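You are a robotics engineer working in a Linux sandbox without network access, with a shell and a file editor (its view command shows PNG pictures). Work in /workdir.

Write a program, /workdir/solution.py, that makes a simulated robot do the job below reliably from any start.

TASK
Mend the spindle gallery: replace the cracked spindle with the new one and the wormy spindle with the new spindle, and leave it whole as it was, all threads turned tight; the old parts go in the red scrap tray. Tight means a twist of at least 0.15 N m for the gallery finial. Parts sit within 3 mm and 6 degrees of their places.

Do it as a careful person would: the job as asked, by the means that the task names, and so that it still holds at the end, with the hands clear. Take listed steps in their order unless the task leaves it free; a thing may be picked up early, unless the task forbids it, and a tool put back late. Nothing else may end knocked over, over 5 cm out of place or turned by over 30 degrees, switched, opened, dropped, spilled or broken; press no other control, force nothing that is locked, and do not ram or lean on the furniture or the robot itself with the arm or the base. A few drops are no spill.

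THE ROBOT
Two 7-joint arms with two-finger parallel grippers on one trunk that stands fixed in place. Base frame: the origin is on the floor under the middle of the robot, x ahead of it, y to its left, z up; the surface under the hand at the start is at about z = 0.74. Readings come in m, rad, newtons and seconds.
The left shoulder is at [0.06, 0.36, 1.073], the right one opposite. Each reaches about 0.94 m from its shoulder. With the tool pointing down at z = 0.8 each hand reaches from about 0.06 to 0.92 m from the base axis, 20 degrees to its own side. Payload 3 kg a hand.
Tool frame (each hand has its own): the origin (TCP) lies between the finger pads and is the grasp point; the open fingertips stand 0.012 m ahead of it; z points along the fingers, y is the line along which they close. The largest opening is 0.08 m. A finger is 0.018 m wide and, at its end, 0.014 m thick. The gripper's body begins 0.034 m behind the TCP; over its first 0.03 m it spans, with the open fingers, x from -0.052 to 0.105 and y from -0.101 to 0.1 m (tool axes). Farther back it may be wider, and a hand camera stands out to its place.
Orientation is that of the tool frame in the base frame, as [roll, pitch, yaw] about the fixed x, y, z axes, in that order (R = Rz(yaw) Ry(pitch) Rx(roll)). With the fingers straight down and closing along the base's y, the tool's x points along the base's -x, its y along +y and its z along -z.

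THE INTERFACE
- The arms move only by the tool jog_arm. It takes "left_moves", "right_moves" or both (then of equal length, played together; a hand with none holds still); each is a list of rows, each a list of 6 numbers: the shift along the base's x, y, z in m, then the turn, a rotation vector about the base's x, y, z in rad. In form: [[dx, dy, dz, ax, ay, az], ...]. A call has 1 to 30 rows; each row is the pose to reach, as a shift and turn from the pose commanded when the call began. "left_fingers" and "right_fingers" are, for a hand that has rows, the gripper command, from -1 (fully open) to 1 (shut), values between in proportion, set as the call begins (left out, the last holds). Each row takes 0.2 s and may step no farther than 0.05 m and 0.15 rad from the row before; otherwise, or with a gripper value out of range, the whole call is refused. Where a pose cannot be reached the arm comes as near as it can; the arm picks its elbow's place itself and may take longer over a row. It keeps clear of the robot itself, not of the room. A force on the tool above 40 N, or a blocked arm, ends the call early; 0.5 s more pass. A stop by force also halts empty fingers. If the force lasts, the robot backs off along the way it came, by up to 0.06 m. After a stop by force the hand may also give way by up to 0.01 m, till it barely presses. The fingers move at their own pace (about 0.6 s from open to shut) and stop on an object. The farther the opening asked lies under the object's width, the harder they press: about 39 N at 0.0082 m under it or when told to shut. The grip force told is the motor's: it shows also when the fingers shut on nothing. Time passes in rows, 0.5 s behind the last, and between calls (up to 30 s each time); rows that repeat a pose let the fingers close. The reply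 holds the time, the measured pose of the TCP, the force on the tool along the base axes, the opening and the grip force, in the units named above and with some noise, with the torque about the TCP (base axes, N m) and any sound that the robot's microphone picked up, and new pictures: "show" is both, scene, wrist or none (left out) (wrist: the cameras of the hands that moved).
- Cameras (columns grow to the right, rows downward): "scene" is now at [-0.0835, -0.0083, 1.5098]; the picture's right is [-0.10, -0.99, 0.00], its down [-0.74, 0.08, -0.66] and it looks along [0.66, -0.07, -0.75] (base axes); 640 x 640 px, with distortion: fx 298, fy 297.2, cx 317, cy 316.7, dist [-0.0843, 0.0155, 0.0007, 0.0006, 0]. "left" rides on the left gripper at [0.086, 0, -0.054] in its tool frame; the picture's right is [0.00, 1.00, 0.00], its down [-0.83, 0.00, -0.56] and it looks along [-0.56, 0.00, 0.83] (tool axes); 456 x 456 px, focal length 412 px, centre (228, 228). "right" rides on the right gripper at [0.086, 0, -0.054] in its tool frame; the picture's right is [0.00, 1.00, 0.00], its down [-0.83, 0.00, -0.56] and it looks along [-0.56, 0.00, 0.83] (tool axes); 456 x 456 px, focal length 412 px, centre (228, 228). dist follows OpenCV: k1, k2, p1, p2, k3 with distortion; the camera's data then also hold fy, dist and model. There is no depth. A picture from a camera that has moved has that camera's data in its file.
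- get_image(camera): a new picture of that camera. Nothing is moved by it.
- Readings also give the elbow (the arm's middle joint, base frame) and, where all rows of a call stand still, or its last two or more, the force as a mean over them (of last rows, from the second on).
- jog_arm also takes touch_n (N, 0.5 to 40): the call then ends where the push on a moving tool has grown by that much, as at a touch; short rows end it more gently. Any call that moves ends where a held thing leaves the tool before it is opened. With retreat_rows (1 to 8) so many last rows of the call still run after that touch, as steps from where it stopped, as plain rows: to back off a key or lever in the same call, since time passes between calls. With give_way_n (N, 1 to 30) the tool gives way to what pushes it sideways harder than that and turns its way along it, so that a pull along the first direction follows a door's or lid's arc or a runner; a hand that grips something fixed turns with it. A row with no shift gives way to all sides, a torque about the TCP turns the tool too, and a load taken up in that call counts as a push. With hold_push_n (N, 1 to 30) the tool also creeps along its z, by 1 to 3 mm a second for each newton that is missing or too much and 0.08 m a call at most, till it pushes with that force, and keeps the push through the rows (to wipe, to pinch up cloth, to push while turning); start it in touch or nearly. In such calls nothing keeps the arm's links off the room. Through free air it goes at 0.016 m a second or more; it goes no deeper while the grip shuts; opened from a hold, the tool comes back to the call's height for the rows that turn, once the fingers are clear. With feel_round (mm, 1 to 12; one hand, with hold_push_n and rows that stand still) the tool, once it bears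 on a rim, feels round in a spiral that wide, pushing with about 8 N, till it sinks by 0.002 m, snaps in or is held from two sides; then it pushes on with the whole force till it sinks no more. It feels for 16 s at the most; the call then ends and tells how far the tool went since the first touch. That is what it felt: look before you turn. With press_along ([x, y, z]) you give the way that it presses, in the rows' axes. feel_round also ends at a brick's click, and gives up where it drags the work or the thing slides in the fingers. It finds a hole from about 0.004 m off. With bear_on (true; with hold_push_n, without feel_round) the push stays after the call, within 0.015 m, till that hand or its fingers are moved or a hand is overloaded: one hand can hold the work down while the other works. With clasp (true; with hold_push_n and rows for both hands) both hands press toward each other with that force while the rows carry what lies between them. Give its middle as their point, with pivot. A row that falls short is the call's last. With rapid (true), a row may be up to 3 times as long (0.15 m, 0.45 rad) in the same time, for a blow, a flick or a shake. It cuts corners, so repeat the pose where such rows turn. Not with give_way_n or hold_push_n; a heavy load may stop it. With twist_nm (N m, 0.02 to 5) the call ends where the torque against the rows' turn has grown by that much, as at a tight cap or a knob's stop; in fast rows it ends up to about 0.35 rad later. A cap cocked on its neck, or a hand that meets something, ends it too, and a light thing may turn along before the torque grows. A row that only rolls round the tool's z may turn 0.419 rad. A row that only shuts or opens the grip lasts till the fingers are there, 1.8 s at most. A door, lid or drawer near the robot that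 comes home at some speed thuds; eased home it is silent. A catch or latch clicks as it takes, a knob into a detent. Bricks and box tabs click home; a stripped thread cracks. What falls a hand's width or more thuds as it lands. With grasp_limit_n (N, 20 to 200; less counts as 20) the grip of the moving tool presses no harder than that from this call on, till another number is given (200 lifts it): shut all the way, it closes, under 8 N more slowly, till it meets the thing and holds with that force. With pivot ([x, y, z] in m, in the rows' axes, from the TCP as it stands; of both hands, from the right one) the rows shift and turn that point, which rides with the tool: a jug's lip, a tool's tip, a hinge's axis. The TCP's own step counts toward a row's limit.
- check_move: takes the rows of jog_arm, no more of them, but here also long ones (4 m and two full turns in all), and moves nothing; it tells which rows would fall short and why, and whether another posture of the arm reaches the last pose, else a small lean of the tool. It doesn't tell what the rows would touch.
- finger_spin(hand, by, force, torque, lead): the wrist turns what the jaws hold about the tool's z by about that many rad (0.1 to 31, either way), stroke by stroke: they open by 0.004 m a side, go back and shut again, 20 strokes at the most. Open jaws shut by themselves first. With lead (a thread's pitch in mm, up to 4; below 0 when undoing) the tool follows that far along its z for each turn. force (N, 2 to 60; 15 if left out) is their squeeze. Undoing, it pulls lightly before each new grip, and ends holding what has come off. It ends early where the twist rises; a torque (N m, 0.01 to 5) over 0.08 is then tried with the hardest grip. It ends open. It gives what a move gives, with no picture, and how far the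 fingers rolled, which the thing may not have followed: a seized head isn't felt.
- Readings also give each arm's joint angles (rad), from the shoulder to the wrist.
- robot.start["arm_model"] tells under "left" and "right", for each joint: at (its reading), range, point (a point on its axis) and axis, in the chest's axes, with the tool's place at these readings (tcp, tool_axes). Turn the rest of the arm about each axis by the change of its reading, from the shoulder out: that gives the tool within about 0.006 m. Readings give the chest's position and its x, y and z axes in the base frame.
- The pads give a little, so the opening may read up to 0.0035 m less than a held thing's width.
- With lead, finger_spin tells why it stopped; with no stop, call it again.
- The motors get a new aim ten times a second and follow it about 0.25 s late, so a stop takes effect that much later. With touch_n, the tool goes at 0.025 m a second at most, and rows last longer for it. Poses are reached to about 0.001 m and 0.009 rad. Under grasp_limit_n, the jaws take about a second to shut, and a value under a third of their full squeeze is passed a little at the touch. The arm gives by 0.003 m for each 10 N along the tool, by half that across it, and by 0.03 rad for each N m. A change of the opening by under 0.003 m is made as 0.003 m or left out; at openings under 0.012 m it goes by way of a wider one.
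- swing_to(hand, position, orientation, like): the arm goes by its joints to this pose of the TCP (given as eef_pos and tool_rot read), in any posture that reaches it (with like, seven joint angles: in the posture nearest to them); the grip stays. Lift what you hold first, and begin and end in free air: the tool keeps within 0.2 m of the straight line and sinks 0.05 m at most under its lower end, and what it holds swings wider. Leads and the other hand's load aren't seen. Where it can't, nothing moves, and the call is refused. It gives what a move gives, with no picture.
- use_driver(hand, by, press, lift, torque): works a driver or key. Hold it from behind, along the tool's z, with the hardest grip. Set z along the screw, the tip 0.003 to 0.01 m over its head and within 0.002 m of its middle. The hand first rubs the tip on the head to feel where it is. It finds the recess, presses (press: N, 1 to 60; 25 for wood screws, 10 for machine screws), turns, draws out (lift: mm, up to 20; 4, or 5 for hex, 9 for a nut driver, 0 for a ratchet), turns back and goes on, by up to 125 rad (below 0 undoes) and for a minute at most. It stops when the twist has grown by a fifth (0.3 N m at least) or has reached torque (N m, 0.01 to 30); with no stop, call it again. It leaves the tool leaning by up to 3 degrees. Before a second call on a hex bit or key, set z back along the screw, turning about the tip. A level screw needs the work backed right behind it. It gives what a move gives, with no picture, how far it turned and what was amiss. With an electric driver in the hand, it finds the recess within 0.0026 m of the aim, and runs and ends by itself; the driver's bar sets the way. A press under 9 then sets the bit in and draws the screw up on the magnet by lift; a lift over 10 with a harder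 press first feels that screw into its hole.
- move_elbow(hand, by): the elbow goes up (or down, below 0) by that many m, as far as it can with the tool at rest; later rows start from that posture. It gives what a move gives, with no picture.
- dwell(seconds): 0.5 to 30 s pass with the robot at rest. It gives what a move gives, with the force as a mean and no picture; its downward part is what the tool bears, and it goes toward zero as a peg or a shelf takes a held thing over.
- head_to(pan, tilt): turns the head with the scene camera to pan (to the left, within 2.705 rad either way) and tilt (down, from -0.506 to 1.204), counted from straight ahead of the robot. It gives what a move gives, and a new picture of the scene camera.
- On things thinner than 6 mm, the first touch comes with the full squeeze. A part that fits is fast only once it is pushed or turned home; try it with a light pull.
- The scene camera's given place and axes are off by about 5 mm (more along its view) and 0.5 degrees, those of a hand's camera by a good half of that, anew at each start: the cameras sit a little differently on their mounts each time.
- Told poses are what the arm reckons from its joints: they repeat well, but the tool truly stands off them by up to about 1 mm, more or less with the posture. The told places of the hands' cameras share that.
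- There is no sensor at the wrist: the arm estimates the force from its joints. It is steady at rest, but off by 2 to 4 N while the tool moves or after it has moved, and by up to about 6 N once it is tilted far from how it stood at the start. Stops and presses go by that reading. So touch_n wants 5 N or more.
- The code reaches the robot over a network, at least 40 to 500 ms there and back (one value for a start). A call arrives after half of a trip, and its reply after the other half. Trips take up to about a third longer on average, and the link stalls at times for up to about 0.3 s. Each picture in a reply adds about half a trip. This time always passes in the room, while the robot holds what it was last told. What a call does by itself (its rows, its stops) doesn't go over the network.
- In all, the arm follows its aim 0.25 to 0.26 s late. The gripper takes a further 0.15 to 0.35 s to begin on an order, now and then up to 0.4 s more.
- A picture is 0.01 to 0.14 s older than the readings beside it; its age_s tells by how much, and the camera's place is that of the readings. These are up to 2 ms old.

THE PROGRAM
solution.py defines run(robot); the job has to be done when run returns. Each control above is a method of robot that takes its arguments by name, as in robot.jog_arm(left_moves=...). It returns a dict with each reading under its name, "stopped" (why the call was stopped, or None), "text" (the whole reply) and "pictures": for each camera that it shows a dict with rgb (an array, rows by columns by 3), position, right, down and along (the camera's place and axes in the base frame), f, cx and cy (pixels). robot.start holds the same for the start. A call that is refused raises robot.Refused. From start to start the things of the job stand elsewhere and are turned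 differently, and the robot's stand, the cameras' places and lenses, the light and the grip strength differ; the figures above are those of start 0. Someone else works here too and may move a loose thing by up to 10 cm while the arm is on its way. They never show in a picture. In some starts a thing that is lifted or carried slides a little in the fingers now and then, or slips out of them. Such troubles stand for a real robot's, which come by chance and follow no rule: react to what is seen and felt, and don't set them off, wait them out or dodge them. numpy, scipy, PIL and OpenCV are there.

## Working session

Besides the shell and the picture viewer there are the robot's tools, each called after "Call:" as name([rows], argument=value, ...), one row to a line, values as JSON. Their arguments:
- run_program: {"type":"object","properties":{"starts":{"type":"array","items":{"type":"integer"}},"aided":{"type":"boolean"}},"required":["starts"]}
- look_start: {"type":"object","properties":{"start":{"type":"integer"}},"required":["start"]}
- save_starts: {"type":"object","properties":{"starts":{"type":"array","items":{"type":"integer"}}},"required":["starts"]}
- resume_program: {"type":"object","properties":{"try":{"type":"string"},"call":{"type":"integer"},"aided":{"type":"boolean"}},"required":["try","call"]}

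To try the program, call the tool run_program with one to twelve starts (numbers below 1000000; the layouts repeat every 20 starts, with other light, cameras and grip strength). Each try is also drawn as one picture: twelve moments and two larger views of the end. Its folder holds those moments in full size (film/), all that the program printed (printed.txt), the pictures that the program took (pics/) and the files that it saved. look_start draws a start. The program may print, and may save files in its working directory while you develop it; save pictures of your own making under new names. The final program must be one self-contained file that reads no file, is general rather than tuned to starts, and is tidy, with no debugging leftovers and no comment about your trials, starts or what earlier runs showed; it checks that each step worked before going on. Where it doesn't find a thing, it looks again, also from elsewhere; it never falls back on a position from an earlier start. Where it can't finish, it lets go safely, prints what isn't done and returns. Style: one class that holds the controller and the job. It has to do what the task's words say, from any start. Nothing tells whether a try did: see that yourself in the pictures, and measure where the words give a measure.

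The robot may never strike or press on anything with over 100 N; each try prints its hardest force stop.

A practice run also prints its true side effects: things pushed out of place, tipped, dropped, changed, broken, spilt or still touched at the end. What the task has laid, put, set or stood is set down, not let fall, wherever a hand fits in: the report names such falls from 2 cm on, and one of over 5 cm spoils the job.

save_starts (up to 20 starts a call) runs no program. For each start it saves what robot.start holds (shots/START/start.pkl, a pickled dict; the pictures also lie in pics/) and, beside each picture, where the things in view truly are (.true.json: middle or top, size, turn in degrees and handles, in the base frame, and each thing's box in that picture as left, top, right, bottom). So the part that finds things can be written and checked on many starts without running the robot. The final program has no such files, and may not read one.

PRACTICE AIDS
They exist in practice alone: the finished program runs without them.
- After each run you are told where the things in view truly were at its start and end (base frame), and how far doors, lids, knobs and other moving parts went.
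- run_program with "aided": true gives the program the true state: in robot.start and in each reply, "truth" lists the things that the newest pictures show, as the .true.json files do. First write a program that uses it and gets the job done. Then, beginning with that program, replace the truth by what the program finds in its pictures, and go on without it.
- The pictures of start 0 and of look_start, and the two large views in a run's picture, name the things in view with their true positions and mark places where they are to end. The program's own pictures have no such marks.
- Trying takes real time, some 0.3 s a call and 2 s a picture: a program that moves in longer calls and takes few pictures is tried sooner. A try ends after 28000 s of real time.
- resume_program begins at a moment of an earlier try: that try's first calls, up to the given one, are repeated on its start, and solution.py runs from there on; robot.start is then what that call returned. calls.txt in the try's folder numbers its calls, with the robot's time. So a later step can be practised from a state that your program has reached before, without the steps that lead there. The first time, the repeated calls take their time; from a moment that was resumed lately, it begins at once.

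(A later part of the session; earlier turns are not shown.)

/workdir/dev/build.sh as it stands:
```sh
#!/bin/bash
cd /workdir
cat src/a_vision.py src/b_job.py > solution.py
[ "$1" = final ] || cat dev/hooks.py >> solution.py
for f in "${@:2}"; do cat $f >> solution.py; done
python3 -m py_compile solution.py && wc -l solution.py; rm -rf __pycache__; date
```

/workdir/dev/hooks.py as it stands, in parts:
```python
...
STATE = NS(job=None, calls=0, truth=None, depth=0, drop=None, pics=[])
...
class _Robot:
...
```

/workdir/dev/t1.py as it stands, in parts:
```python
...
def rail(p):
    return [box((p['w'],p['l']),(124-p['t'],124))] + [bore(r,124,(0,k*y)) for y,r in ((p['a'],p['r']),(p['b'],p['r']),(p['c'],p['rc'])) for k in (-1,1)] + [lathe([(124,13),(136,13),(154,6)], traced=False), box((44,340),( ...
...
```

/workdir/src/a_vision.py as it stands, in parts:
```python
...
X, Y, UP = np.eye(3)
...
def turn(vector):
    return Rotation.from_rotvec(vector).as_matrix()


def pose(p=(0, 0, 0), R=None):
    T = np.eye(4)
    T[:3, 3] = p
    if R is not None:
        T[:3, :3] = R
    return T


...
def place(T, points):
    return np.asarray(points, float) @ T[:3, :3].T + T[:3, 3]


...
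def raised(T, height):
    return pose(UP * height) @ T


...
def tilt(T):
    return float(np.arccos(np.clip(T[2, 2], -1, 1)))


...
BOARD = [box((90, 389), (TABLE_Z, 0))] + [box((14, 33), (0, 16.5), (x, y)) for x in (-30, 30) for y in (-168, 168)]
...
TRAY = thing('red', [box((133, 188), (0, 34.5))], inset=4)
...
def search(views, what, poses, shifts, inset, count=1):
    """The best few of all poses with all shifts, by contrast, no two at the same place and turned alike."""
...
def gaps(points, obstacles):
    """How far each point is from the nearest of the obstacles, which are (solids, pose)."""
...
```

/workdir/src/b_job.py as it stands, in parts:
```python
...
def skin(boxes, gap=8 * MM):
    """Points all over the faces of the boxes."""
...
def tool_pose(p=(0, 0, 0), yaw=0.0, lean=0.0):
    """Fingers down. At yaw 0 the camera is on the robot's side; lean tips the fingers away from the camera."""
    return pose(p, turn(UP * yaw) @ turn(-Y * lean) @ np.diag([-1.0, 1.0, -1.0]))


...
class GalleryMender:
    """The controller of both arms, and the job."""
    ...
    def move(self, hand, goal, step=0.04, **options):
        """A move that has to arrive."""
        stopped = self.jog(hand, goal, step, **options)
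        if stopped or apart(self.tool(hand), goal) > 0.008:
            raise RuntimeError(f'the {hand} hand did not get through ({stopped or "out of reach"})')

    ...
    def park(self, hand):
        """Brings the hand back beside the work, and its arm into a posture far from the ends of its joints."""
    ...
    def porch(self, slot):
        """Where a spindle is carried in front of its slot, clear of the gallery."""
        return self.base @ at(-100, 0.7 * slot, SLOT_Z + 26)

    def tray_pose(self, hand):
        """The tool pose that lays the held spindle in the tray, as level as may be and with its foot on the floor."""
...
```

```bash
cd /workdir && cat dev/sh.sh; grep -n -i -E "above 40|force on the tool|stopped" runs/038_start133/log.txt | cut -c1-420 | head -20
```

```text
#!/bin/bash
# sh.sh run from to [keep]
sed -n "$2,$3p" runs/*$1/log.txt | python3 -c "
import sys,re
for l in sys.stdin:
    l=l.rstrip()
    if ' pic ' in l:
        a,_,b=l.partition('|'); l=a+'|'+';'.join(x for x in b.split(';') if re.search(sys.argv[1],x))
    l=re.sub(r' q \[.*?\]','',l); l=re.sub(r'(?<![0-9])0\.','.',l).replace('  ',' ').replace('jog_ ','').replace(\"'\",'').replace('the force on the tool changed by as much as was asked; the commanded pose now lies on the','touch')
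    print(l[:${5:-200}])
" "${4:-finial}"
35:      #24 45.5s jog_ l n22 {'touch_n': 6} -> [0.6217, 0.072, 0.8881] [3.14, 0.005, -3.14] F [-1.6, 1.6, 0.0] Tz -0.04 o 0.0118 0.0 q [0.5, 0.5, -0.0, 1.9, 0.0, 0.8, 0.5] !! stopped in row 16 (left hand): the force on the tool changed by as much as was asked; the commanded pose now lies on the row's line, as far along as the tool got
109:      #55 109.0s jog_ r n21 {'touch_n': 6} -> [0.6181, -0.0815, 0.8886] [-3.139, 0.004, 3.138] F [1.6, -0.8, 0.9] Tz 0.15 o 0.012 0.0 q [0.4, 0.5, 0.1, 1.9, -0.0, 0.7, 0.5] !! stopped in row 16 (right hand): the force on the tool changed by as much as was asked; the commanded pose now lies on the row's line, as far along as the tool got
217:     #112 377.9s fing r n0 {'by': -31, 'force': 30, 'torque': 0.6, 'lead': -1.0} -> [0.6188, -0.0047, 0.901] [3.135, 0.004, 1.12] F [-0.7, -0.9, -1.9] Tz 0.02 o 0.0248 28.2 q [-0.1, 0.7, 0.8, 1.7, -0.6, 1.0, -3.3] !! fingers rolled: -9.25 strokes: 4 stopped: it has come off its thread and is still held
238:       #121 394.9s jog_ r n22 {'touch_n': 6} -> [0.4791, 0.0365, 0.7539] [3.14, 0.002, -1.573] F [-0.3, -0.7, 0.0] Tz 0.05 o 0.0248 28.1 q [0.4, 0.7, 0.3, 2.1, -0.4, 0.5, -0.5] !! stopped in row 16 (right hand): the force on the tool changed by as much as was asked; the commanded pose now lies on the row's line, as far along as the tool got
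475:      #208 544.1s jog_ l n9 {'touch_n': 5} -> [0.6202, 0.0975, 0.8572] [3.142, 0.401, 3.138] F [-1.3, 2.2, 0.2] Tz -0.02 o 0.0176 27.9 q [0.4, 0.5, -0.0, 2.2, -0.7, 0.2, 1.1] !! stopped in row 9 (left hand): the force on the tool changed by as much as was asked; the commanded pose now lies on the row's line, as far along as the tool got
683:      #272 647.2s jog_ l n9 {'touch_n': 5} -> [0.6212, -0.0558, 0.8572] [3.134, 0.398, 3.141] F [-0.5, 2.0, 2.2] Tz 0.0 o 0.0176 27.2 q [0.3, 0.7, 0.4, 1.8, -1.0, 0.6, 1.4] !! stopped in row 9 (left hand): the force on the tool changed by as much as was asked; the commanded pose now lies on the row's line, as far along as the tool got
801:     #291 685.9s jog_ r n10 {'touch_n': 8} -> [0.6203, -0.003, 0.8745] [-3.141, 0.007, -1.566] F [1.1, -0.9, 1.8] Tz 0.03 o 0.0339 28.0 q [0.6, 0.6, -0.1, 1.8, 0.1, 0.8, -1.0] !! stopped in row 10 (right hand): the force on the tool changed by as much as was asked; the commanded pose now lies on the row's line, as far along as the tool got
873:     #329 757.6s jog_ r n10 {'touch_n': 5} -> [0.6194, -0.0042, 0.8967] [-3.14, -0.004, -3.135] F [1.0, 0.9, 1.6] Tz 0.19 o 0.0248 27.8 q [1.0, 0.6, -0.5, 1.7, 0.3, 0.9, 0.4] !! stopped in row 9 (right hand): the force on the tool changed by as much as was asked; the commanded pose now lies on the row's line, as far along as the tool got
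903:    #345 928.6s fing r n0 {'by': 31, 'force': 15, 'torque': 0.3, 'lead': 1.0} -> [0.6189, -0.0062, 0.8917] [3.142, 0.002, 2.183] F [-0.9, -0.4, 0.2] Tz 0.17 o 0.0365 0.0 q [0.6, 0.6, -0.1, 1.8, 0.1, 0.8, 1.5] !! stops so far: 1, the hardest at 40 N stopped: the force on the tool passed its limit at 40 N (the readings are from after the stop); the commanded pose is now the measured one fingers rolled: 5.603 stroke
920:     #355 941.2s jog_ r n14 {'twist_nm': 0.25} -> [0.6184, -0.005, 0.8902] [-3.136, 0.003, -2.601] F [0.9, 1.0, -0.2] Tz 0.0 o 0.0245 28.2 q [0.4, 0.6, 0.2, 1.8, -0.1, 0.8, 0.1] !! stops so far: 1, the hardest at 40 N stopped in row 2 (right hand): the torque grew by the amount asked; the commanded pose is now the measured one
```

```bash
cd /workdir && dev/sh.sh 038_start133 860 926 finial 420; grep -h "fing r n0 {'by': 31" runs/03[478]_start*/log.txt | sed 's/.*!!//' | sed -E 's/[0-9.]+/N/g' | sort | uniq -c
```

```text
    #317 739.6s r n1 -> [.4781, .0364, .7545] [3.14, -.005, -1.569] F [.4, .2, -.8] Tz .06 o .037 .2
    #318 740.6s r n1 -> [.478, .0354, .7555] [3.14, -.005, -1.569] F [.4, 1.2, -1.7] Tz .12 o .037 .1
    #319 741.5s r n1 -> [.477, .0363, .7545] [3.14, -.005, -1.569] F [1.2, .4, -.9] Tz .18 o .037 .0
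    #320 742.5s r n1 -> [.478, .0364, .7545] [3.14, -.005, -1.569] F [.4, 1.0, -.8] Tz .16 o .037 .1
   > grasp right finial <[ .0004 -.0003 .0139] h-179.9 t179.7>
    #321 743.9s r n1 {right_fingers: 1.0, grasp_limit_n: 200} -> [.478, .0359, .7545] [3.142, -.005, -1.569] F [.7, .5, -.7] Tz .11 o .0248 27.5
    #322 746.1s r n7 {touch_n: 20} -> [.4776, .0355, .784] [3.14, -.005, -1.569] F [.1, -.9, -3.0] Tz .04 o .0248 27.9
   #323 747.5s r n3 -> [.4776, .0353, .8443] [3.14, -.005, -1.569] F [.6, .4, -1.2] Tz .0 o .0248 28.3
   #324 751.1s r n13 -> [.6193, -.0033, .9216] [-3.14, -.005, -3.135] F [-.2, .3, -1.2] Tz .09 o .0248 28.4
   #325 752.0s r n1 -> [.619, -.004, .904] [3.135, -.005, 3.14] F [.0, .3, .3] Tz .06 o .0248 27.7
   #326 753.0s r n1 -> [.6191, -.0036, .9053] [-3.14, -.005, -3.135] F [.1, -.7, -.8] Tz .12 o .0248 28.1
   #327 753.9s r n1 -> [.6189, -.0038, .9036] [-3.14, -.005, -3.135] F [.7, -.2, .4] Tz .17 o .0248 27.7
   #328 754.9s r n1 -> [.6189, -.0036, .9051] [-3.14, -.005, -3.135] F [.4, -.3, .1] Tz .21 o .0248 27.8
   #329 757.6s r n10 {touch_n: 5} -> [.6194, -.0042, .8967] [-3.14, -.004, -3.135] F [1.0, .9, 1.6] Tz .19 o .0248 27.8 !! stopped in row 9 (right hand): touch rows line, as far along as the tool got
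   #330 pic right | finial [.619, -.004, .897] y153 t0
   fit gold <[ .6194 -.0042 .8826] h.3 t.2> s.37 c.87
   fit gold <[ .619 -.004  .8826] h.3 t.3> s.76 c.88
  #331 820.6s fing r n0 {by: 31, force: 15, torque: .3, lead: 1.0} -> [.6193, -.0061, .8944] [3.133, -.009, 1.574] F [.9, -.7, -.2] Tz .18 o .0391 .0 !! fingers rolled: 17.279 strokes: 7
 > centre_on_finial
   #332 pic right | finial [.619, -.006, .894] y-118 t0
   fit gold <[ .6182 -.0037 .8762] h.1 t.1> s.32 c.34
   fit gold <[ .6185 -.0037 .8788] h.1 t.2> s.37 c.55
   fit gold <[ .6182 -.0039 .8815] h.1 t.1> s.46 c.63
   fit gold <[ .6182 -.0038 .8816] h.1 t.1> s.45 c.63
   #333 822.1s r n1 -> [.6179, -.0043, .8942] [3.142, .0, 1.574] F [.3, -1.2, 1.3] Tz .05 o .0391 .0
   #334 823.1s r n1 -> [.6188, -.0043, .8943] [3.142, -.002, 1.574] F [-.1, -.4, .9] Tz -.07 o .0391 .0
   #335 824.0s r n1 -> [.6178, -.0035, .8943] [3.142, .0, 1.574] F [-.3, -.9, .5] Tz .01 o .0391 .1
   #336 825.0s r n1 -> [.6188, -.0032, .8931] [3.142, .0, 1.574] F [-1.2, -.4, 1.3] Tz .06 o .0391 .1
   #337 826.0s r n1 -> [.6191, -.0044, .8944] [3.142, -.002, 1.574] F [-1.5, .3, -.1] Tz .04 o .0391 .1
 < centre_on_finial .0049
  #338 887.3s fing r n0 {by: 31, force: 15, torque: .3, lead: 1.0} -> [.6195, -.0054, .8923] [3.14, -.006, 1.573] F [-.2, -.2, .8] Tz .14 o .0389 .1 !! fingers rolled: 15.708 strokes: 6
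 > centre_on_finial
   #339 pic right | finial [.619, -.006, .892] y63 t0
   fit gold <[ .618 -.0036 .8774] h.1 t.2> s.44 c.62
   fit gold <[ .6182 -.0039 .8787] h.1 t.1> s.54 c.62
   fit gold <[ .6182 -.0037 .8794] h.1 t.1> s.52 c.60
   fit gold <[ .6181 -.0037 .8828] h.1 t.1> s.34 c.45
   #340 888.9s r n1 -> [.6192, -.0038, .8908] [3.14, .004, 1.572] F [.5, -.4, .9] Tz .19 o .0389 .1
   #341 889.8s r n1 -> [.618, -.004, .8911] [3.14, .004, 1.572] F [2.0, .7, 1.1] Tz .22 o .0389 .1
   #342 890.8s r n1 -> [.618, -.0041, .891] [3.14, .004, 1.572] F [2.0, .7, 1.0] Tz .21 o .0389 .1
   #343 891.8s r n1 -> [.6191, -.0032, .8919] [3.14, .004, 1.572] F [2.0, -.1, -.1] Tz .18 o .0389 .1
   #344 892.7s r n1 -> [.618, -.0044, .8909] [3.14, .004, 1.572] F [1.3, .1, -.3] Tz .29 o .0389 .2
 < centre_on_finial .0021
  #345 928.6s fing r n0 {by: 31, force: 15, torque: .3, lead: 1.0} -> [.6189, -.0062, .8917] [3.142, .002, 2.183] F [-.9, -.4, .2] Tz .17 o .0365 .0 !! stops so far: 1, the hardest at 40 N stopped: the force on the tool passed its limit at 40 N (the readings are from after the stop); the commanded pose is now the measured one fingers rolled: 5.603 strokes: 4
 > centre_on_finial
   #346 pic right | finial [.62, -.004, .891] y143 t0
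   fit gold <[ .6188 -.0037 .8773] h.1 t.2> s.62 c.62
   fit gold <[ .6187 -.0036 .8774] h.1 t.2> s.64 c.62
   fit gold <[ .6183 -.0038 .8806] h.1 t.0> s.36 c.45
   fit gold <[ .6183 -.0039 .8824] h.1 t.0> s.37 c.37
   #347 930.1s r n1 -> [.6188, -.0042, .8904] [3.142, .002, 2.183] F [.1, -.6, .2] Tz .09 o .0335 .1 !! stops so far: 1, the hardest at 40 N
   #348 931.2s r n1 -> [.6181, -.003, .8909] [3.142, .002, 2.183] F [.5, -1.0, .4] Tz .12 o .0335 .0 !! stops so far: 1, the hardest at 40 N
   #349 932.2s r n1 -> [.619, -.0045, .8906] [3.142, .002, 2.183] F [-.7, .1, -.1] Tz .13 o .0335 .1 !! stops so far: 1, the hardest at 40 N
   #350 933.1s r n1 -> [.6179, -.0034, .8908] [3.142, .002, 2.183] F [-.3, -.8, .1] Tz .12 o .0335 .0 !! stops so far: 1, the hardest at 40 N
   #351 934.1s r n1 -> [.6179, -.0035, .8907] [3.142, .002, 2.183] F [-.3, -.7, .1] Tz .13 o .0335 .1 !! stops so far: 1, the hardest at 40 N
 < centre_on_finial .0008
 > turn_finial_hard right
   #352 937.6s r n14 -> [.619, -.0041, .8907] [3.14, -.002, -2.386] F [-.1, .0, 1.1] Tz -.04 o .0335 .1 !! stops so far: 1, the hardest at 40 N
   #353 938.8s r n2 -> [.6169, -.003, .8905] [-3.14, .003, -2.595] F [.0, -.5, 1.4] Tz .06 o .0335 .0 !! stops so far: 1, the hardest at 40 N
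   #354 940.2s r n1 {right_fingers: 1.0, grasp_limit_n: 32} -> [.6181, -.005, .8902] [-3.138, .003, -2.594] F [1.0, -1.6, .6] Tz .02 o .0245 27.5 !! stops so far: 1, the hardest at 40 N
   #355 941.2s r n14 {twist_nm: .25} -> [.6184, -.005, .8902] [-3.136, .003, -2.601] F [.9, 1.0, -.2] Tz .0 o .0245 28.2 !! stops so far: 1, the hardest at 40 N stopped in row 2 (right hand): the torque grew by the amount asked; the commanded pose is now the measured one
   #356 942.8s r n4 -> [.6176, -.0044, .8903] [-3.138, -.002, -3.047] F [1.2, -2.8, -.2] Tz .15 o .0253 28.1 !! stops so far: 1, the hardest at 40 N
   #357 944.1s r n1 {right_fingers: .0} -> [.6173, -.0033, .8904] [-3.138, -.002, -3.049] F [.6, -.4, -.2] Tz .04 o .0405 .2 !! stops so far: 1, the hardest at 40 N
 < turn_finial_hard True
  #358 945.3s r n2 -> [.6172, -.0032, .9403] [-3.138, -.002, -3.049] F [-.2, -.2, -.9] Tz .0 o .0405 .0 !! stops so far: 1, the hardest at 40 N
 > inspect
  #359 946.9s r n1 {right_fingers: -1.0} -> [.6173, -.0031, .941] [-3.138, -.002, -3.049] F [-.3, .5, -.6] Tz .04 o .0799 .0 !! stops so far: 1, the hardest at 40 N
     64  fingers rolled: N strokes: N
     35  fingers rolled: N strokes: N stopped: the twist at the wrist rose to the torque asked for
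      1  stops so far: N, the hardest at N N stopped: the force on the tool passed its limit at N N (the readings are from after the stop); the commanded pose is now the measured one fingers rolled: N strokes: N
```

```bash
cd /workdir && for r in 038_start129 038_start134 038_start130; do echo == $r; grep -E "^ {0,3}> |XX|pic" runs/$r/log.txt | python3 -c "
import sys,re
last=0; cur=None; out=[]
for l in sys.stdin:
    m=re.search(r'#(\d+) pic',l)
    if m: last=int(m[1]); continue
    m=re.match(r' {0,3}> (\w+)',l)
    if m and m[1] in ('examine','prepare','remove_finial','remove_rail','scrap_spindle','fit_spindle','insert_spindle','check_spindles','refit_rail','measure_stud','refit_finial','inspect','hold'): out.append('%s@%d'%(m[1],last))
print(' '.join(out))"; grep -E "< load" runs/$r/log.txt | cut -c1-120; done
```

```text
== 038_start129
examine@6 prepare@37 remove_finial@71 hold@114 remove_rail@114 hold@135 scrap_spindle@135 fit_spindle@207 hold@216 insert_spindle@216 scrap_spindle@231 fit_spindle@296 hold@305 insert_spindle@305 check_spindles@320 refit_rail@334 hold@334 measure_stud@341 refit_finial@358 hold@361 inspect@403
    < load <[0.6216 0.0173 0.8018] h-0.1 t1.4> tcp in part [-0.0012  0.0011  0.0826] lean 0.719
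    < load <[0.7211 0.048  0.8002] h0.1 t1.3> tcp in part [0.0006 0.     0.0827] lean 0.396
    < load <[0.7196 0.0441 0.792 ] h0.1 t0.2> tcp in part [0.0003 0.0009 0.0829] lean 0.397
    < load <[ 0.6184 -0.0934  0.8014] h-0.1 t1.1> tcp in part [-0.0009  0.0013  0.0827] lean 0.716
    < load <[ 0.7217 -0.1082  0.8   ] h0.0 t0.9> tcp in part [-0.0003  0.0003  0.0831] lean 0.394
    < load <[ 0.7194 -0.11    0.793 ] h-0.0 t0.2> tcp in part [-0.0003  0.001   0.0827] lean 0.392
   < load <[ 0.676  -0.057   0.9144] h-0.3 t0.1> tcp in part [-0.0012  0.0003  0.0059] lean 0.000
   < load <[ 0.7189 -0.0576  0.9168] h0.2 t0.2> tcp in part [-0.0009  0.      0.0062] lean 0.000
== 038_start134
examine@6 prepare@37 remove_finial@71 hold@114 remove_rail@114 hold@134 scrap_spindle@134 fit_spindle@175 hold@185 insert_spindle@185 scrap_spindle@203 fit_spindle@244 hold@254 insert_spindle@254 check_spindles@311 refit_rail@322 hold@322 measure_stud@329 refit_finial@343 hold@346 inspect@391
    < load <[0.5676 0.1157 0.8013] h0.2 t1.0> tcp in part [-0.0006  0.0001  0.0817] lean 0.719
    < load <[0.6693 0.148  0.8001] h0.1 t0.2> tcp in part [-0.0004 -0.0001  0.0829] lean 0.403
    < load <[0.6697 0.1464 0.7923] h0.1 t0.2> tcp in part [ 0.0002 -0.0001  0.0827] lean 0.398
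    < load <[0.5702 0.0065 0.8007] h0.1 t0.9> tcp in part [-0.0016  0.0003  0.0831] lean 0.718
    < load <[ 0.6702 -0.0095  0.8008] h0.5 t0.3> tcp in part [ 0.0002 -0.0002  0.0826] lean 0.396
    < load <[ 0.6713 -0.007   0.7932] h0.5 t0.2> tcp in part [ 0.0005 -0.0006  0.0823] lean 0.393
    < load <[ 0.6709 -0.0079  0.7921] h0.4 t0.4> tcp in part [-0.0002 -0.0002  0.0823] lean 0.400
    < load <[ 0.6708 -0.0069  0.7922] h0.6 t0.2> tcp in part [ 0.     -0.0002  0.0826] lean 0.397
    < load <[ 0.6716 -0.0073  0.7923] h0.6 t0.2> tcp in part [-0.0002 -0.0004  0.0825] lean 0.397
    < load <[ 0.673  -0.0079  0.7931] h0.6 t0.2> tcp in part [-0.0005 -0.0002  0.083 ] lean 0.398
    < load <[ 0.6711 -0.0074  0.7918] h0.4 t0.3> tcp in part [ 0.0002 -0.0003  0.0826] lean 0.404
    < load <[ 0.6705 -0.0073  0.7921] h0.5 t0.3> tcp in part [0.0001 0.     0.0832] lean 0.404
   < load <[0.6241 0.0446 0.9177] h0.5 t0.2> tcp in part [ 0.001  -0.001   0.0022] lean 0.000
   < load <[0.6711 0.0438 0.9182] h0.5 t0.2> tcp in part [ 0.001  -0.0008  0.0021] lean 0.001
== 038_start130
examine@6 prepare@37 remove_finial@71 hold@116 remove_rail@116 hold@135 scrap_spindle@135 fit_spindle@178 hold@188 insert_spindle@188 scrap_spindle@206 fit_spindle@243 hold@252 insert_spindle@252 check_spindles@268 refit_rail@282 hold@282 measure_stud@290 refit_finial@304 hold@307 inspect@342
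    < load <[0.5194 0.0651 0.7998] h0.1 t0.8> tcp in part [-0.0016 -0.0009  0.0835] lean 0.712
    < load <[0.6205 0.0965 0.8002] h-0.1 t0.6> tcp in part [-0.0004 -0.0004  0.0838] lean 0.392
    < load <[0.6204 0.0981 0.7923] h0.0 t0.1> tcp in part [-0.0007 -0.0005  0.0836] lean 0.394
    < load <[ 0.5196 -0.0408  0.8011] h0.3 t1.0> tcp in part [-0.0014 -0.0003  0.0824] lean 0.715
    < load <[ 0.6196 -0.0556  0.8001] h-0.2 t0.7> tcp in part [ 0.0013 -0.0009  0.0837] lean 0.388
    < load <[ 0.6205 -0.0563  0.7917] h-0.2 t0.2> tcp in part [ 0.0003 -0.0004  0.0839] lean 0.394
   < load <[ 0.5743 -0.0044  0.9157] h0.3 t0.4> tcp in part [ 0.0011 -0.0002  0.0033] lean 0.000
   < load <[ 0.6206 -0.0051  0.9168] h0.4 t0.5> tcp in part [0.0004 0.0002 0.0034] lean 0.000
```

```bash
cd /workdir && a=$(grep -n "> insert_spindle" runs/038_start134/log.txt | tail -1 | cut -d: -f1); b=$(grep -n "> check_spindles" runs/038_start134/log.txt | cut -d: -f1); dev/sh.sh 038_start134 $a $b "^ ?sp \[0\.6[67][0-9]*, -0\.0[01]" 190 | grep -v "   fit\|> measure" | cut -c1-150; echo; a=$(grep -n "> scrap_spindle" runs/038_start129/log.txt | head -1 | cut -d: -f1); b=$(grep -n "> fit_spindle" runs/038_start129/log.txt | head -1| cut -d: -f1); dev/sh.sh 038_start129 $a $b xxx 130 | grep -E "check|> |< " | awk '{k=$2" "$3} /check/{n++; next} {if(n)print "  ["n" failed checks]"; n=0; print}' | cut -c1-120
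```

```text
  > insert_spindle -52
  > stance [3] [1]
  < stance <[.  .  .083] h180.0 t157.1>
   #264 576.4s l n10 -> [.571, .0074, .8836] [-3.141, .398, 3.141] F [.7, .5, -1.9] Tz -.29 o .0182 33.1
   #265 578.8s l n5 -> [.6706, -.0093, .8834] [3.14, .393, -3.133] F [.4, .2, -1.0] Tz -.17 o .0182 32.7
   #266 pic left | sp [.67, -.009, .844] y-90 t0
  < load <[ .6702 -.0095 .8008] h.5 t.3> tcp in part [ .0002 -.0002 .0826] lean .396
  < measure_base <[.6703 .0443 .7524] h.4 t.1>
   #267 583.3s l n1 -> [.6708, -.007, .8761] [3.141, .403, -3.133] F [.8, -.7, -.4] Tz -.06 o .0182 33.1
   #268 584.1s l n1 -> [.6706, -.0088, .8737] [3.131, .393, -3.138] F [.5, -.3, -.4] Tz -.07 o .0182 32.6
   #269 584.9s l n1 -> [.6718, -.0076, .876] [3.131, .393, -3.137] F [.4, -.5, -1.2] Tz -.18 o .0182 33.1
   #270 585.7s l n1 -> [.6706, -.0086, .8746] [3.131, .393, -3.138] F [1.2, .3, -.6] Tz -.05 o .0182 32.9
   #271 586.5s l n1 -> [.6718, -.0079, .8755] [3.131, .393, -3.137] F [.6, .0, -.9] Tz -.09 o .018 33.2
   #272 pic left | sp [.671, -.007, .836] y-90 t1
  < load <[ .6713 -.007  .7932] h.5 t.2> tcp in part [ .0005 -.0006 .0823] lean .393
  < measure_base <[.6705 .0446 .7524] h.4 t.1>
   #273 591.1s l n1 -> [.671, -.0087, .8705] [3.131, .394, -3.136] F [1.9, -.7, .0] Tz .0 o .018 33.1
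   #274 591.9s l n1 -> [.6715, -.0084, .8704] [3.131, .393, -3.138] F [.8, -1.4, -.1] Tz .02 o .018 32.6
   #275 593.6s l n9 {touch_n: 5} -> [.6716, -.008, .8663] [3.131, .393, -3.138] F [.7, -.7, -.7] Tz -.09 o .018 33.0 !! stopped in row 5 (left hand): 
   #276 594.4s l n1 -> [.6713, -.0082, .8743] [3.131, .393, -3.138] F [.7, -.4, -1.5] Tz -.27 o .018 33.2
   #277 pic left | sp [.671, -.008, .835] y-90 t0
  < load <[ .6709 -.0079 .7921] h.4 t.4> tcp in part [-.0002 -.0002 .0823] lean .400
  < measure_base <[.6705 .0444 .7527] h.4 t.1>
   #278 598.9s l n1 -> [.6711, -.0074, .8751] [3.131, .401, -3.136] F [.7, -1.3, -1.4] Tz -.06 o .018 33.5
   #279 599.7s l n1 -> [.67, -.0083, .8747] [3.131, .401, -3.138] F [1.0, -.3, -1.2] Tz -.07 o .018 33.0
   #280 600.5s l n1 -> [.6711, -.007, .8757] [3.131, .401, -3.136] F [.2, -.9, -1.5] Tz -.01 o .018 32.9
   #281 601.3s l n1 -> [.6703, -.0083, .8749] [3.131, .401, -3.138] F [.9, -1.1, -2.1] Tz .07 o .018 33.1
   #282 602.1s l n1 -> [.6705, -.0071, .8748] [3.131, .401, -3.136] F [.7, -1.2, -1.7] Tz .08 o .018 32.9
   #283 pic left | sp [.67, -.007, .835] y-90 t0
  < load <[ .6708 -.0069 .7922] h.6 t.2> tcp in part [ .   -.0002 .0826] lean .397
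  < measure_base <[.6704 .0445 .7525] h.4 t.1>
   #284 606.7s l n1 -> [.6706, -.0081, .8708] [3.131, .394, -3.138] F [.6, -.9, -.4] Tz .11 o .018 32.9
   #285 607.5s l n1 -> [.6717, -.0081, .8718] [3.131, .393, -3.138] F [-.2, -.8, -1.4] Tz -.07 o .018 33.4
   #286 608.3s l n1 -> [.6708, -.007, .8706] [3.131, .393, -3.136] F [.2, -1.0, -1.6] Tz .06 o .018 32.6
   #287 609.1s l n1 -> [.6706, -.0079, .8719] [3.131, .393, -3.136] F [.2, -1.1, -1.8] Tz -.05 o .018 32.8
   #288 609.9s l n1 -> [.6719, -.0081, .8706] [3.131, .393, -3.136] F [.1, -1.1, -1.1] Tz .04 o .018 33.2
   #289 611.5s l n9 {touch_n: 5} -> [.6718, -.0075, .8669] [3.131, .393, -3.136] F [.3, -1.0, -.4] Tz .08 o .0178 33.2 !! stopped in row 5 (left hand)
   #290 612.2s l n1 -> [.6718, -.0077, .8748] [3.131, .393, -3.136] F [.1, -1.7, -2.5] Tz .05 o .0178 32.8
   #291 pic left | sp [.671, -.007, .835] y-90 t0
  < load <[ .6716 -.0073 .7923] h.6 t.2> tcp in part [-.0002 -.0004 .0825] lean .397
  < measure_base <[.6707 .0444 .7526] h.4 t.1>
   #292 616.4s l n1 -> [.672, -.0073, .8748] [3.131, .402, -3.136] F [.4, -1.7, -2.2] Tz .13 o .0178 32.4
   #293 617.2s l n1 -> [.6719, -.0086, .876] [3.131, .402, -3.138] F [.2, -.9, -2.4] Tz .05 o .0178 33.2
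   #294 618.0s l n1 -> [.6721, -.0074, .8748] [3.131, .402, -3.136] F [.9, -1.5, -2.1] Tz .14 o .0178 32.7
   #295 618.8s l n1 -> [.671, -.0083, .8746] [3.131, .402, -3.138] F [1.5, -1.5, -1.6] Tz .12 o .0178 33.0
   #296 619.6s l n1 -> [.6721, -.0081, .8761] [3.131, .402, -3.136] F [.8, -1.1, -1.7] Tz -.02 o .0178 32.7
   #297 pic left | sp [.672, -.008, .837] y-90 t0
  < load <[ .673 -.0079 .7931] h.6 t.2> tcp in part [-.0005 -.0002 .083 ] lean .398
  < measure_base <[.6708 .0443 .7522] h.4 t.1>
   #298 624.0s l n1 -> [.6721, -.0083, .8713] [3.131, .392, -3.138] F [1.5, .2, .1] Tz .03 o .0178 33.1
   #299 624.8s l n1 -> [.6722, -.0068, .8711] [3.131, .401, -3.136] F [1.5, -1.1, -.4] Tz .02 o .0178 32.7
   #300 625.7s l n1 -> [.6709, -.0081, .871] [3.131, .401, -3.138] F [2.0, -.3, -.4] Tz -.04 o .0178 33.3
   #301 626.5s l n1 -> [.6722, -.0077, .871] [3.131, .401, -3.136] F [1.4, -.1, -.7] Tz -.11 o .0178 33.5
   #302 627.3s l n1 -> [.6713, -.0078, .8718] [3.131, .401, -3.138] F [1.9, .1, -1.4] Tz -.16 o .0178 33.7
   #303 629.0s l n9 {touch_n: 5} -> [.6713, -.0081, .8667] [3.131, .401, -3.138] F [1.4, -2.2, -1.9] Tz .0 o .0178 32.9 !! stopped in row 6 (left hand
   #304 629.8s l n1 -> [.6715, -.0081, .8744] [3.131, .401, -3.138] F [1.2, -2.3, -1.5] Tz -.15 o .0178 33.3
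   #305 pic left | sp [.671, -.007, .835] y-90 t0
  < load <[ .6711 -.0074 .7918] h.4 t.3> tcp in part [ .0002 -.0003 .0826] lean .404
  < measure_base <[.6704 .0443 .7526] h.4 t.1>
   #306 634.4s l n1 -> [.6703, -.0082, .8757] [3.142, .402, -3.133] F [1.0, -2.4, -1.3] Tz -.2 o .0178 32.9
   #307 635.2s l n1 -> [.6694, -.0071, .8755] [3.142, .402, -3.133] F [1.8, -2.4, -1.0] Tz -.04 o .0178 32.8
   #308 636.2s l n1 -> [.6702, -.0078, .8757] [3.142, .402, -3.133] F [1.9, -1.9, -1.0] Tz -.04 o .0175 33.2
   #309 637.0s l n1 -> [.6692, -.0077, .8753] [3.14, .402, -3.133] F [1.6, -1.6, -.5] Tz -.02 o .0175 32.7
   #310 637.8s l n1 -> [.6707, -.0069, .8753] [3.142, .402, -3.133] F [.9, -2.3, -.4] Tz -.05 o .0175 33.1
   #311 pic left | sp [.67, -.007, .836] y-90 t0
  < load <[ .6705 -.0073 .7921] h.5 t.3> tcp in part [.0001 .   .0832] lean .404
  < measure_base <[.6705 .0441 .7523] h.4 t.1>
   #312 642.1s l n1 -> [.6696, -.0083, .8714] [3.142, .402, -3.133] F [1.6, -1.3, -.9] Tz -.07 o .0175 33.0
   #313 642.9s l n1 -> [.6697, -.0073, .8712] [3.142, .402, -3.133] F [2.0, -1.7, -1.5] Tz -.07 o .0175 32.9
   #314 645.4s l n9 {touch_n: 5} -> [.6698, -.0076, .8571] [3.14, .402, -3.135] F [1.0, -.5, .8] Tz .12 o .0175 32.7 !! stopped in row 9 (left hand): 
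  > release left
    #315 646.6s l n1 {left_fingers: .19999999999999996} -> [.6698, -.0076, .857] [3.14, .402, -3.135] F [1.0, -.7, .5] Tz .13 o .0317 .1
   #316 648.0s l n4 -> [.6556, -.0074, .904] [3.14, .402, -3.135] F [2.3, -.7, -1.6] Tz -.15 o .0317 .0
 > check_spindles

 > scrap_spindle cracked spindle 102
  > seek_tray left
  > seek left scrap tray red <[ .5818 -.2243 .7402] h11.3 t.0> [-1.5708 -1.309 -1.0472 -.7854 -.5236 -.2618 .   .2618 .5
    #150 440.1s l n17 -> [.5035, -.2244, 1.0288] [3.138, -.147, -3.14] F [-1.1, .5, -3.4] Tz -.07 o .08 .1
   < locate <[ .5795 -.2267 .7402] h11.1 t.0> s.83 c.99
  < seek <[ .5795 -.2267 .7402] h11.1 t.0>
  < scrap []
  > seek_stand left
  > seek left stand of the new spindles wood <[.5639 .104 .7405] h.0 t.0> [-3.1416 -2.8798 -2.618 -2.3562 -2.0944 -1.832
    #152 443.5s l n9 -> [.4852, .1044, 1.0283] [-3.14, -.149, -3.14] F [-.8, -1.2, -.9] Tz -.17 o .08 .0
   < locate <[.564 .1043 .7402] h180.0 t.0> s.88 c.47
  < seek <[.564 .1043 .7402] h180.0 t.0>
  > draw_spindle cracked spindle <[.7214 .0476 .7743] h.0 t.0> <[.6214 .017 .8003] h.0 t.0> (.7, .55, .3)
  > park left
    #154 448.1s l n9 -> [.4206, .4089, 1.1003] [-3.14, -.003, 3.142] F [-.2, .4, -1.7] Tz -.18 o .08 .0
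  > stance [2] [3]
  < stance <[.  .  .083] h180.0 t139.9>
   #156 451.1s l n1 {left_fingers: .1499999999999999} -> [.4206, .4094, 1.1003] [-3.14, -.003, 3.142] F [-.1, .1, -2.0] 
   #157 454.4s l n13 -> [.6984, .0479, .9227] [3.141, .698, -3.14] F [.1, 1.6, -2.0] Tz -.2 o .0342 .1
   #158 455.5s l n1 -> [.699, .0473, .8986] [3.141, .702, -3.141] F [.2, 1.1, -1.1] Tz -.18 o .0342 .2
  < locate <[.7198 .0449 .7745] h.0 t.1> s.90 c.87
   #160 458.7s l n5 {touch_n: 10} -> [.7198, .0456, .8575] [-3.141, .7, 3.141] F [.4, .1, -2.3] Tz -.04 o .0342 .0
   #161 459.7s l n1 -> [.7199, .0446, .8574] [-3.141, .7, 3.141] F [1.2, .7, -2.1] Tz -.13 o .0342 .0
   #162 460.6s l n1 -> [.7199, .0447, .8574] [-3.141, .7, 3.141] F [1.3, .7, -2.2] Tz -.13 o .0342 .0
   #163 461.6s l n1 -> [.7186, .0452, .8576] [-3.141, .702, 3.141] F [1.7, .4, -2.6] Tz -.12 o .0342 .0
   #164 462.6s l n1 -> [.7197, .0446, .8573] [-3.141, .7, 3.141] F [1.2, -.1, -2.5] Tz -.05 o .0342 .0
  > grasp left cracked spindle <[.  .  .083] h180.0 t139.9>
    #165 463.9s l n1 {left_fingers: 1.0, grasp_limit_n: 200} -> [.7197, .0445, .8574] [-3.141, .7, 3.141] F [1.1, .1, -2
   #166 465.7s l n5 {touch_n: 30} -> [.7198, .0446, .8766] [-3.141, .7, 3.141] F [1.3, .9, -3.6] Tz -.18 o .0178 40.1
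   #167 467.7s l n5 -> [.622, .0171, .8844] [-3.141, .7, 3.141] F [.1, .7, -.8] Tz -.05 o .0178 40.2
  > lay_in_tray
  > measure_load left ns
    fit wood <[.6421 .0164 .8048] h-.0 t16.8> s.42 c.42
    fit wood <[.6359 .0165 .8037] h-.0 t12.4> s.41 c.45
    fit wood <[.633 .0164 .8031] h-.1 t10.8> s.40 c.43
    fit wood <[.6329 .0164 .8033] h-.1 t7.6> s.39 c.45
    fit wood <[.6277 .0166 .8022] h-.1 t5.9> s.39 c.47
    fit wood <[.6222 .0171 .8016] h-.1 t.7> s.69 c.53
    fit wood <[.6218 .0172 .8018] h-.1 t1.0> s.79 c.53
    fit wood <[.6196 .0169 .8018] h-.1 t2.9> s.49 c.56
    fit wood <[.6164 .0165 .8017] h-.1 t5.0> s.43 c.43
    fit wood <[.6122 .0166 .8016] h-.1 t7.2> s.36 c.47
    fit wood <[.61  .0165 .8017] h-.1 t8.8> s.35 c.45
    fit wood <[.6061 .0169 .8024] h-.1 t10.9> s.27 c.39
    fit wood <[.6025 .0168 .8033] h-.1 t13.0> s.27 c.36
    fit wood <[.6022 .0168 .8067] h-.1 t20.7> s.29 c.48
    fit wood <[.6099 .0167 .8076] h-.1 t19.7> s.36 c.41
    fit wood <[.6196 .0169 .8018] h-.1 t2.9> s.49 c.56
    fit wood <[.626 .0172 .8066] h-.1 t2.1> s.31 c.35
    fit wood <[.6282 .0174 .8053] h-.1 t1.0> s.36 c.35
    fit wood <[.625 .0175 .8049] h-.1 t1.6> s.30 c.33
    fit wood <[.6216 .0173 .8018] h-.1 t1.4> s.86 c.55
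    fit wood <[.6217 .0173 .8018] h-.1 t1.4> s.87 c.51
    fit wood <[.6203 .0173 .8017] h-.1 t2.0> s.75 c.56
    fit wood <[.6188 .0169 .7994] h-.1 t1.0> s.33 c.40
    fit wood <[.6161 .0166 .798 ] h-.1 t1.3> s.29 c.32
    fit wood <[.6173 .0167 .7968] h-.1 t.7> s.23 c.29
  < load <[.6216 .0173 .8018] h-.1 t1.4> tcp in part [-.0012 .0011 .0826] lean .719
  > tray_pose left
  [29 failed checks]
  < tray_pose <[ .5458 -.2116 .7794] h42.9 t148.5>
   #199 492.9s l n21 -> [.5456, -.2108, .8292] [3.121, -.55, .753] F [-2.3, -.3, -3.1] Tz -.31 o .0175 40.5
  > come_down left <[ .5458 -.2116 .7794] h42.9 t148.5>
    #200 495.3s l n5 {touch_n: 7} -> [.5456, -.2122, .7868] [3.121, -.551, .749] F [-1.3, -.4, -1.4] Tz -.15 o .0175 40.
    #201 496.9s l n4 {touch_n: 6} -> [.5454, -.2118, .7799] [3.13, -.548, .742] F [-1.8, -.3, -1.5] Tz -.11 o .0175 39.9
  < come_down False
  > release left
    #203 498.4s l n1 {left_fingers: .19999999999999996} -> [.5453, -.2119, .7801] [3.129, -.55, .742] F [-1.7, -.2, -1.4
   #204 499.9s l n4 -> [.5457, -.2118, .8295] [3.129, -.548, .742] F [-2.6, -1.3, -5.0] Tz -.22 o .0316 .2
  > seek_tray left
  > seek left scrap tray red <[ .5795 -.2267 .7402] h11.1 t.0> [-1.5708 -1.309 -1.0472 -.7854 -.5236 -.2618 .   .2618 .5
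    #205 501.3s l n3 -> [.5458, -.2115, .9225] [3.131, -.548, .742] F [.1, .2, -2.1] Tz -.26 o .0316 .0
    #206 506.2s l n20 -> [.5013, -.2272, 1.0287] [3.14, -.153, -3.138] F [-.2, 1.9, -1.8] Tz -.13 o .0316 .2
   < locate <[ .5794 -.2267 .7402] h11.1 t.0> s.80 c.99
  < seek <[ .5794 -.2267 .7402] h11.1 t.0>
  < scrap [<[ .5641 -.1875 .7542] h-139.0 t90.0>]
 > fit_spindle new spindle 102
```

```bash
cd /workdir && cat dev/x_reach.py; cat dev/layouts.py | head -30; grep -l "tray is out of reach" runs/*/printed.txt; cat runs/03[4-8]_*/printed.txt | sed -E 's/[0-9.]+/N/g' | sort | uniq -c | sort -rn
```

```text
def run(robot):
    job = GalleryMender(_Robot(robot)); h = 'left'
    job.finial.home = False
    job.park('right'); job.park(h)
    def q(): return np.round(job.now['left_joint angles'], 2).tolist(), job.now['left_elbow']
    for by in (0, -0.08, -0.08):
        if by: job.call('move_elbow', hand=h, by=by)
        print('posture', q())
        for lean in (0.7, 0.5):
            grip = job.spindle_grip(lean); bad = []
            for i, (gx, gy, tx, ty, tyaw) in enumerate(LAYOUTS):
                for slot in (102, -52):
                    T = pose([gx, gy + slot * MM, 0.774]) @ grip
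                    if not job.can_visit(h, T, raised(T, 0.14)): bad.append((i, slot))
            print(' old', lean, bad)
        job.load[h] = NS(hang=0.094)
        for lean in (0.1, 0.3, 0.5):
            grip = job.spindle_grip(lean); bad = []
            for i, (gx, gy, tx, ty, tyaw) in enumerate(LAYOUTS):
                for slot, hole in ((102, 30), (-52, -30)):
                    S = pose([gx - 0.155, gy + 0.16 + hole * MM, 0.764]) @ grip
                    T = pose([gx, gy + slot * MM, 0.774]) @ grip
                    if not job.can_visit(h, S, T): bad.append((i, slot))
            print(' new', lean, bad)
        job.load[h] = None
    like = job.now['left_joint angles']
    job.call('move_elbow', hand=h, by=0.1); print(q())
    job.call('swing_to', hand=h, position=job.now['left_eef_pos'], orientation=job.now['left_tool_rot'], like=like); print(q(), job.now['time'])
LAYOUTS = [[0.67, -0.005, 0.497, -0.109, -90.0], [0.67, -0.055, 0.512, -0.159, -85.0], [0.72, -0.105, 0.557, -0.152, 167.0], [0.67, -0.055, 0.494, -0.081, -78.0], [0.62, 0.045, 0.47, -0.081, -86.0], [0.77, -0.055, 0.629, -0.161, 94.0], [0.67, -0.005, 0.512, -0.167, -85.0], [0.67, -0.055, 0.506, -0.134, -103.0], [0.62, -0.055, 0.451, -0.178, -84.0], [0.72, -0.055, 0.579, -0.224, -79.0], [0.62, -0.005, 0.456, -0.154, -75.0], [0.67, -0.055, 0.503, -0.184, -83.0], [0.67, -0.105, 0.504, -0.268, -74.0], [0.62, -0.005, 0.467, -0.104, -95.0], [0.67, 0.045, 0.497, -0.13, -86.0], [0.72, -0.055, 0.559, -0.237, -90.0], [0.67, -0.055, 0.51, -0.176, -90.0], [0.67, 0.045, 0.503, -0.034, -84.0], [0.67, -0.055, 0.501, -0.204, -83.0], [0.62, -0.005, 0.464, -0.131, -77.0]]
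     31 The gallery is mendedN
      8 Setback: not enough values to unpack (expected N, got N)N
      4 N N elbow [N, -N, N] q [-N, N, -N, N, N, N, -N] [N, -N, N] None
      3 N N elbow [N, -N, N] q [-N, N, -N, N, N, N, -N] [N, -N, N] N None ['right hand out of reach, approached as far as the arm can: row N']
      2 Setback: the tray is no longer where it was seenN
      2 Setback: the new spindle slipped out of the left handN
      2 Setback: the finial is no longer where it was seenN
      2 -N N elbow [N, -N, N] q [N, N, -N, N, N, N, -N] [N, -N, N] N None []
      1 start N elbow [N, -N, N] q [N, N, -N, N, N, N, -N] [N, -N, N] N None ["right joints allow a turn about the tool's z of: [N, -N]"]
      1 jog N elbow [N, -N, N] q [-N, N, -N, N, N, N, -N] [N, -N, N] N None ["right joints allow a turn about the tool's z of: [N, -N]"]
      1 The top rail slipped out of the right hand; it will be picked up againN
      1 Setback: the top rail was not to be seen in the right handN
      1 Setback: the top rail slipped out of the right handN
      1 Setback: the gallery is not to be seen where it stoodN
      1 Setback: the cracked spindle is not to be foundN
      1 Not done: the finial is not tight; the top rail is not back onN
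      1 Giving up: too many setbacks in one stepN
      1 -N N elbow [N, -N, N] q [N, N, -N, N, N, N, -N] [N, -N, N] None
```

```bash
cd /workdir && grep -l "cracked spindle is not to be found" runs/03*/printed.txt; cat > dev/x_trayreach.py <<'EOF'

def run(robot):
    job = GalleryMender(_Robot(robot)); STATE.job = job; h = job.fitter = 'left'; job.holder = 'right'
    job.finial.home = job.rail.home = False
    job.park('right'); job.park(h)
    job.move('right', tool_pose([0.6, -0.62, 1.0]))
    for gx, gy, tx, ty, tyaw in ([0.72, -0.055, 0.579, -0.224, -79.0], [0.67, -0.105, 0.504, -0.268, -74.0], [0.77, -0.055, 0.629, -0.161, 94.0], [0.62, -0.055, 0.451, -0.178, -84.0]):
        job.base = pose([gx, gy, 0.752]); job.stand = pose([gx - 0.155, gy + 0.16, 0.74]); job.filled = [-102, -52, 52]
        part = job.old[0]; part.grip = tool_pose(0.083 * UP, 0, 0.7); part.hang = 0.094; part.width = 0.019
        job.park(h)
        job.move(h, raised(job.porch(102) @ part.grip, 0.2))
        job.check_loads = lambda hand: False
        job.load[h] = part
        out = []
        for dx, dy in ((0, -0.1), (0.07, -0.07), (-0.07, -0.07), (-0.1, 0)):
            job.tray = pose([tx + dx, ty + dy, 0.74], turn(UP * np.radians(tyaw + 90)))
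            if gaps(place(job.tray, skin(TRAY.solids)), [(BOARD, job.base)]).min() <= 0: out.append('hit'); continue
            before = STATE.calls
            try: T = job.tray_pose(h); out.append((STATE.calls - before, round(np.pi - tilt(T), 2)))
            except RuntimeError: out.append(('FAIL', STATE.calls - before))
        job.load[h] = None
        print(gx, gy, out)
EOF
dev/build.sh dev dev/x_trayreach.py
```

```text
runs/034_start94/printed.txt
1867 solution.py
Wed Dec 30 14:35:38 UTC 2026
```

Call:
run_program(starts=[12], aided=true)

```text
start 12: the program ran to its end; ended at 239 s after 271 calls; force stops 0; side effects: none; picture: runs/039_start12/film.png
truly, at the start (base frame, m): spindle middle [0.515, 0.085, 0.808], turned -90.0 degrees; spindle middle [0.67, -0.053, 0.818], turned -90.0 degrees; spindle middle [0.515, 0.025, 0.808], turned -90.0 degrees; spindle middle [0.67, -0.207, 0.818], turned -90.0 degrees; top rail middle [0.67, -0.105, 0.869], turned -90.0 degrees; gallery finial middle [0.67, -0.105, 0.891], turned -90.0 degrees; cracked spindle middle [0.67, -0.003, 0.818], turned -90.0 degrees; wormy spindle middle [0.67, -0.157, 0.818], turned -90.0 degrees; scrap tray top [0.504, -0.268, 0.744], turned -74.0 degrees; red tape gun middle [0.614, 0.334, 0.769], turned 10.0 degrees; red scrap tray middle [0.504, -0.268, 0.757], turned -74.0 degrees; gallery base middle [0.67, -0.105, 0.817], turned -90.0 degrees; spindle gallery leaflet middle [0.859, -0.079, 0.873], turned -91.0 degrees
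truly, at the end (base frame, m): spindle middle [0.515, 0.085, 0.808], turned -90.0 degrees; spindle middle [0.67, -0.053, 0.818], turned -90.0 degrees; spindle middle [0.515, 0.025, 0.808], turned -90.0 degrees; spindle middle [0.67, -0.207, 0.818], turned -90.0 degrees; top rail middle [0.67, -0.105, 0.869], turned -90.0 degrees; gallery finial middle [0.67, -0.105, 0.891], turned -90.0 degrees; cracked spindle middle [0.67, -0.003, 0.818], turned -90.0 degrees; wormy spindle middle [0.67, -0.157, 0.818], turned -90.0 degrees; scrap tray top [0.504, -0.268, 0.744], turned -74.0 degrees; gallery base middle [0.67, -0.105, 0.817], turned -90.0 degrees; spindle gallery leaflet middle [0.859, -0.079, 0.873], turned -91.0 degrees; red scrap tray middle [0.504, -0.268, 0.757], turned -74.0 degrees
truly, parts that move: brown carton right bottom flap turns from 90 (shut) to 0 (open) degrees: -0 at the start, -0 to -0 on the way, -0 at the end; brown carton back bottom flap turns from 90 (shut) to 0 (open) degrees: 0 at the start, 0 to 0 on the way, 0 at the end; brown carton right wall turns from 90 (shut) to 0 (open) degrees: 2 at the start, 2 to 2 on the way, 2 at the end; brown carton back wall turns from 90 (shut) to 0 (open) degrees: 178 at the start, 178 to 178 on the way, 178 at the end
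0.72 -0.055 [('FAIL', 96), 'hit', (1, 0.55), (1, 0.55)]
0.67 -0.105 [('FAIL', 135), 'hit', (1, 0.55), (1, 0.55)]
0.77 -0.055 [(18, 0.4), 'hit', (1, 0.55), (1, 0.55)]
0.62 -0.055 [(1, 0.55), 'hit', (1, 0.55), (1, 0.55)]
```

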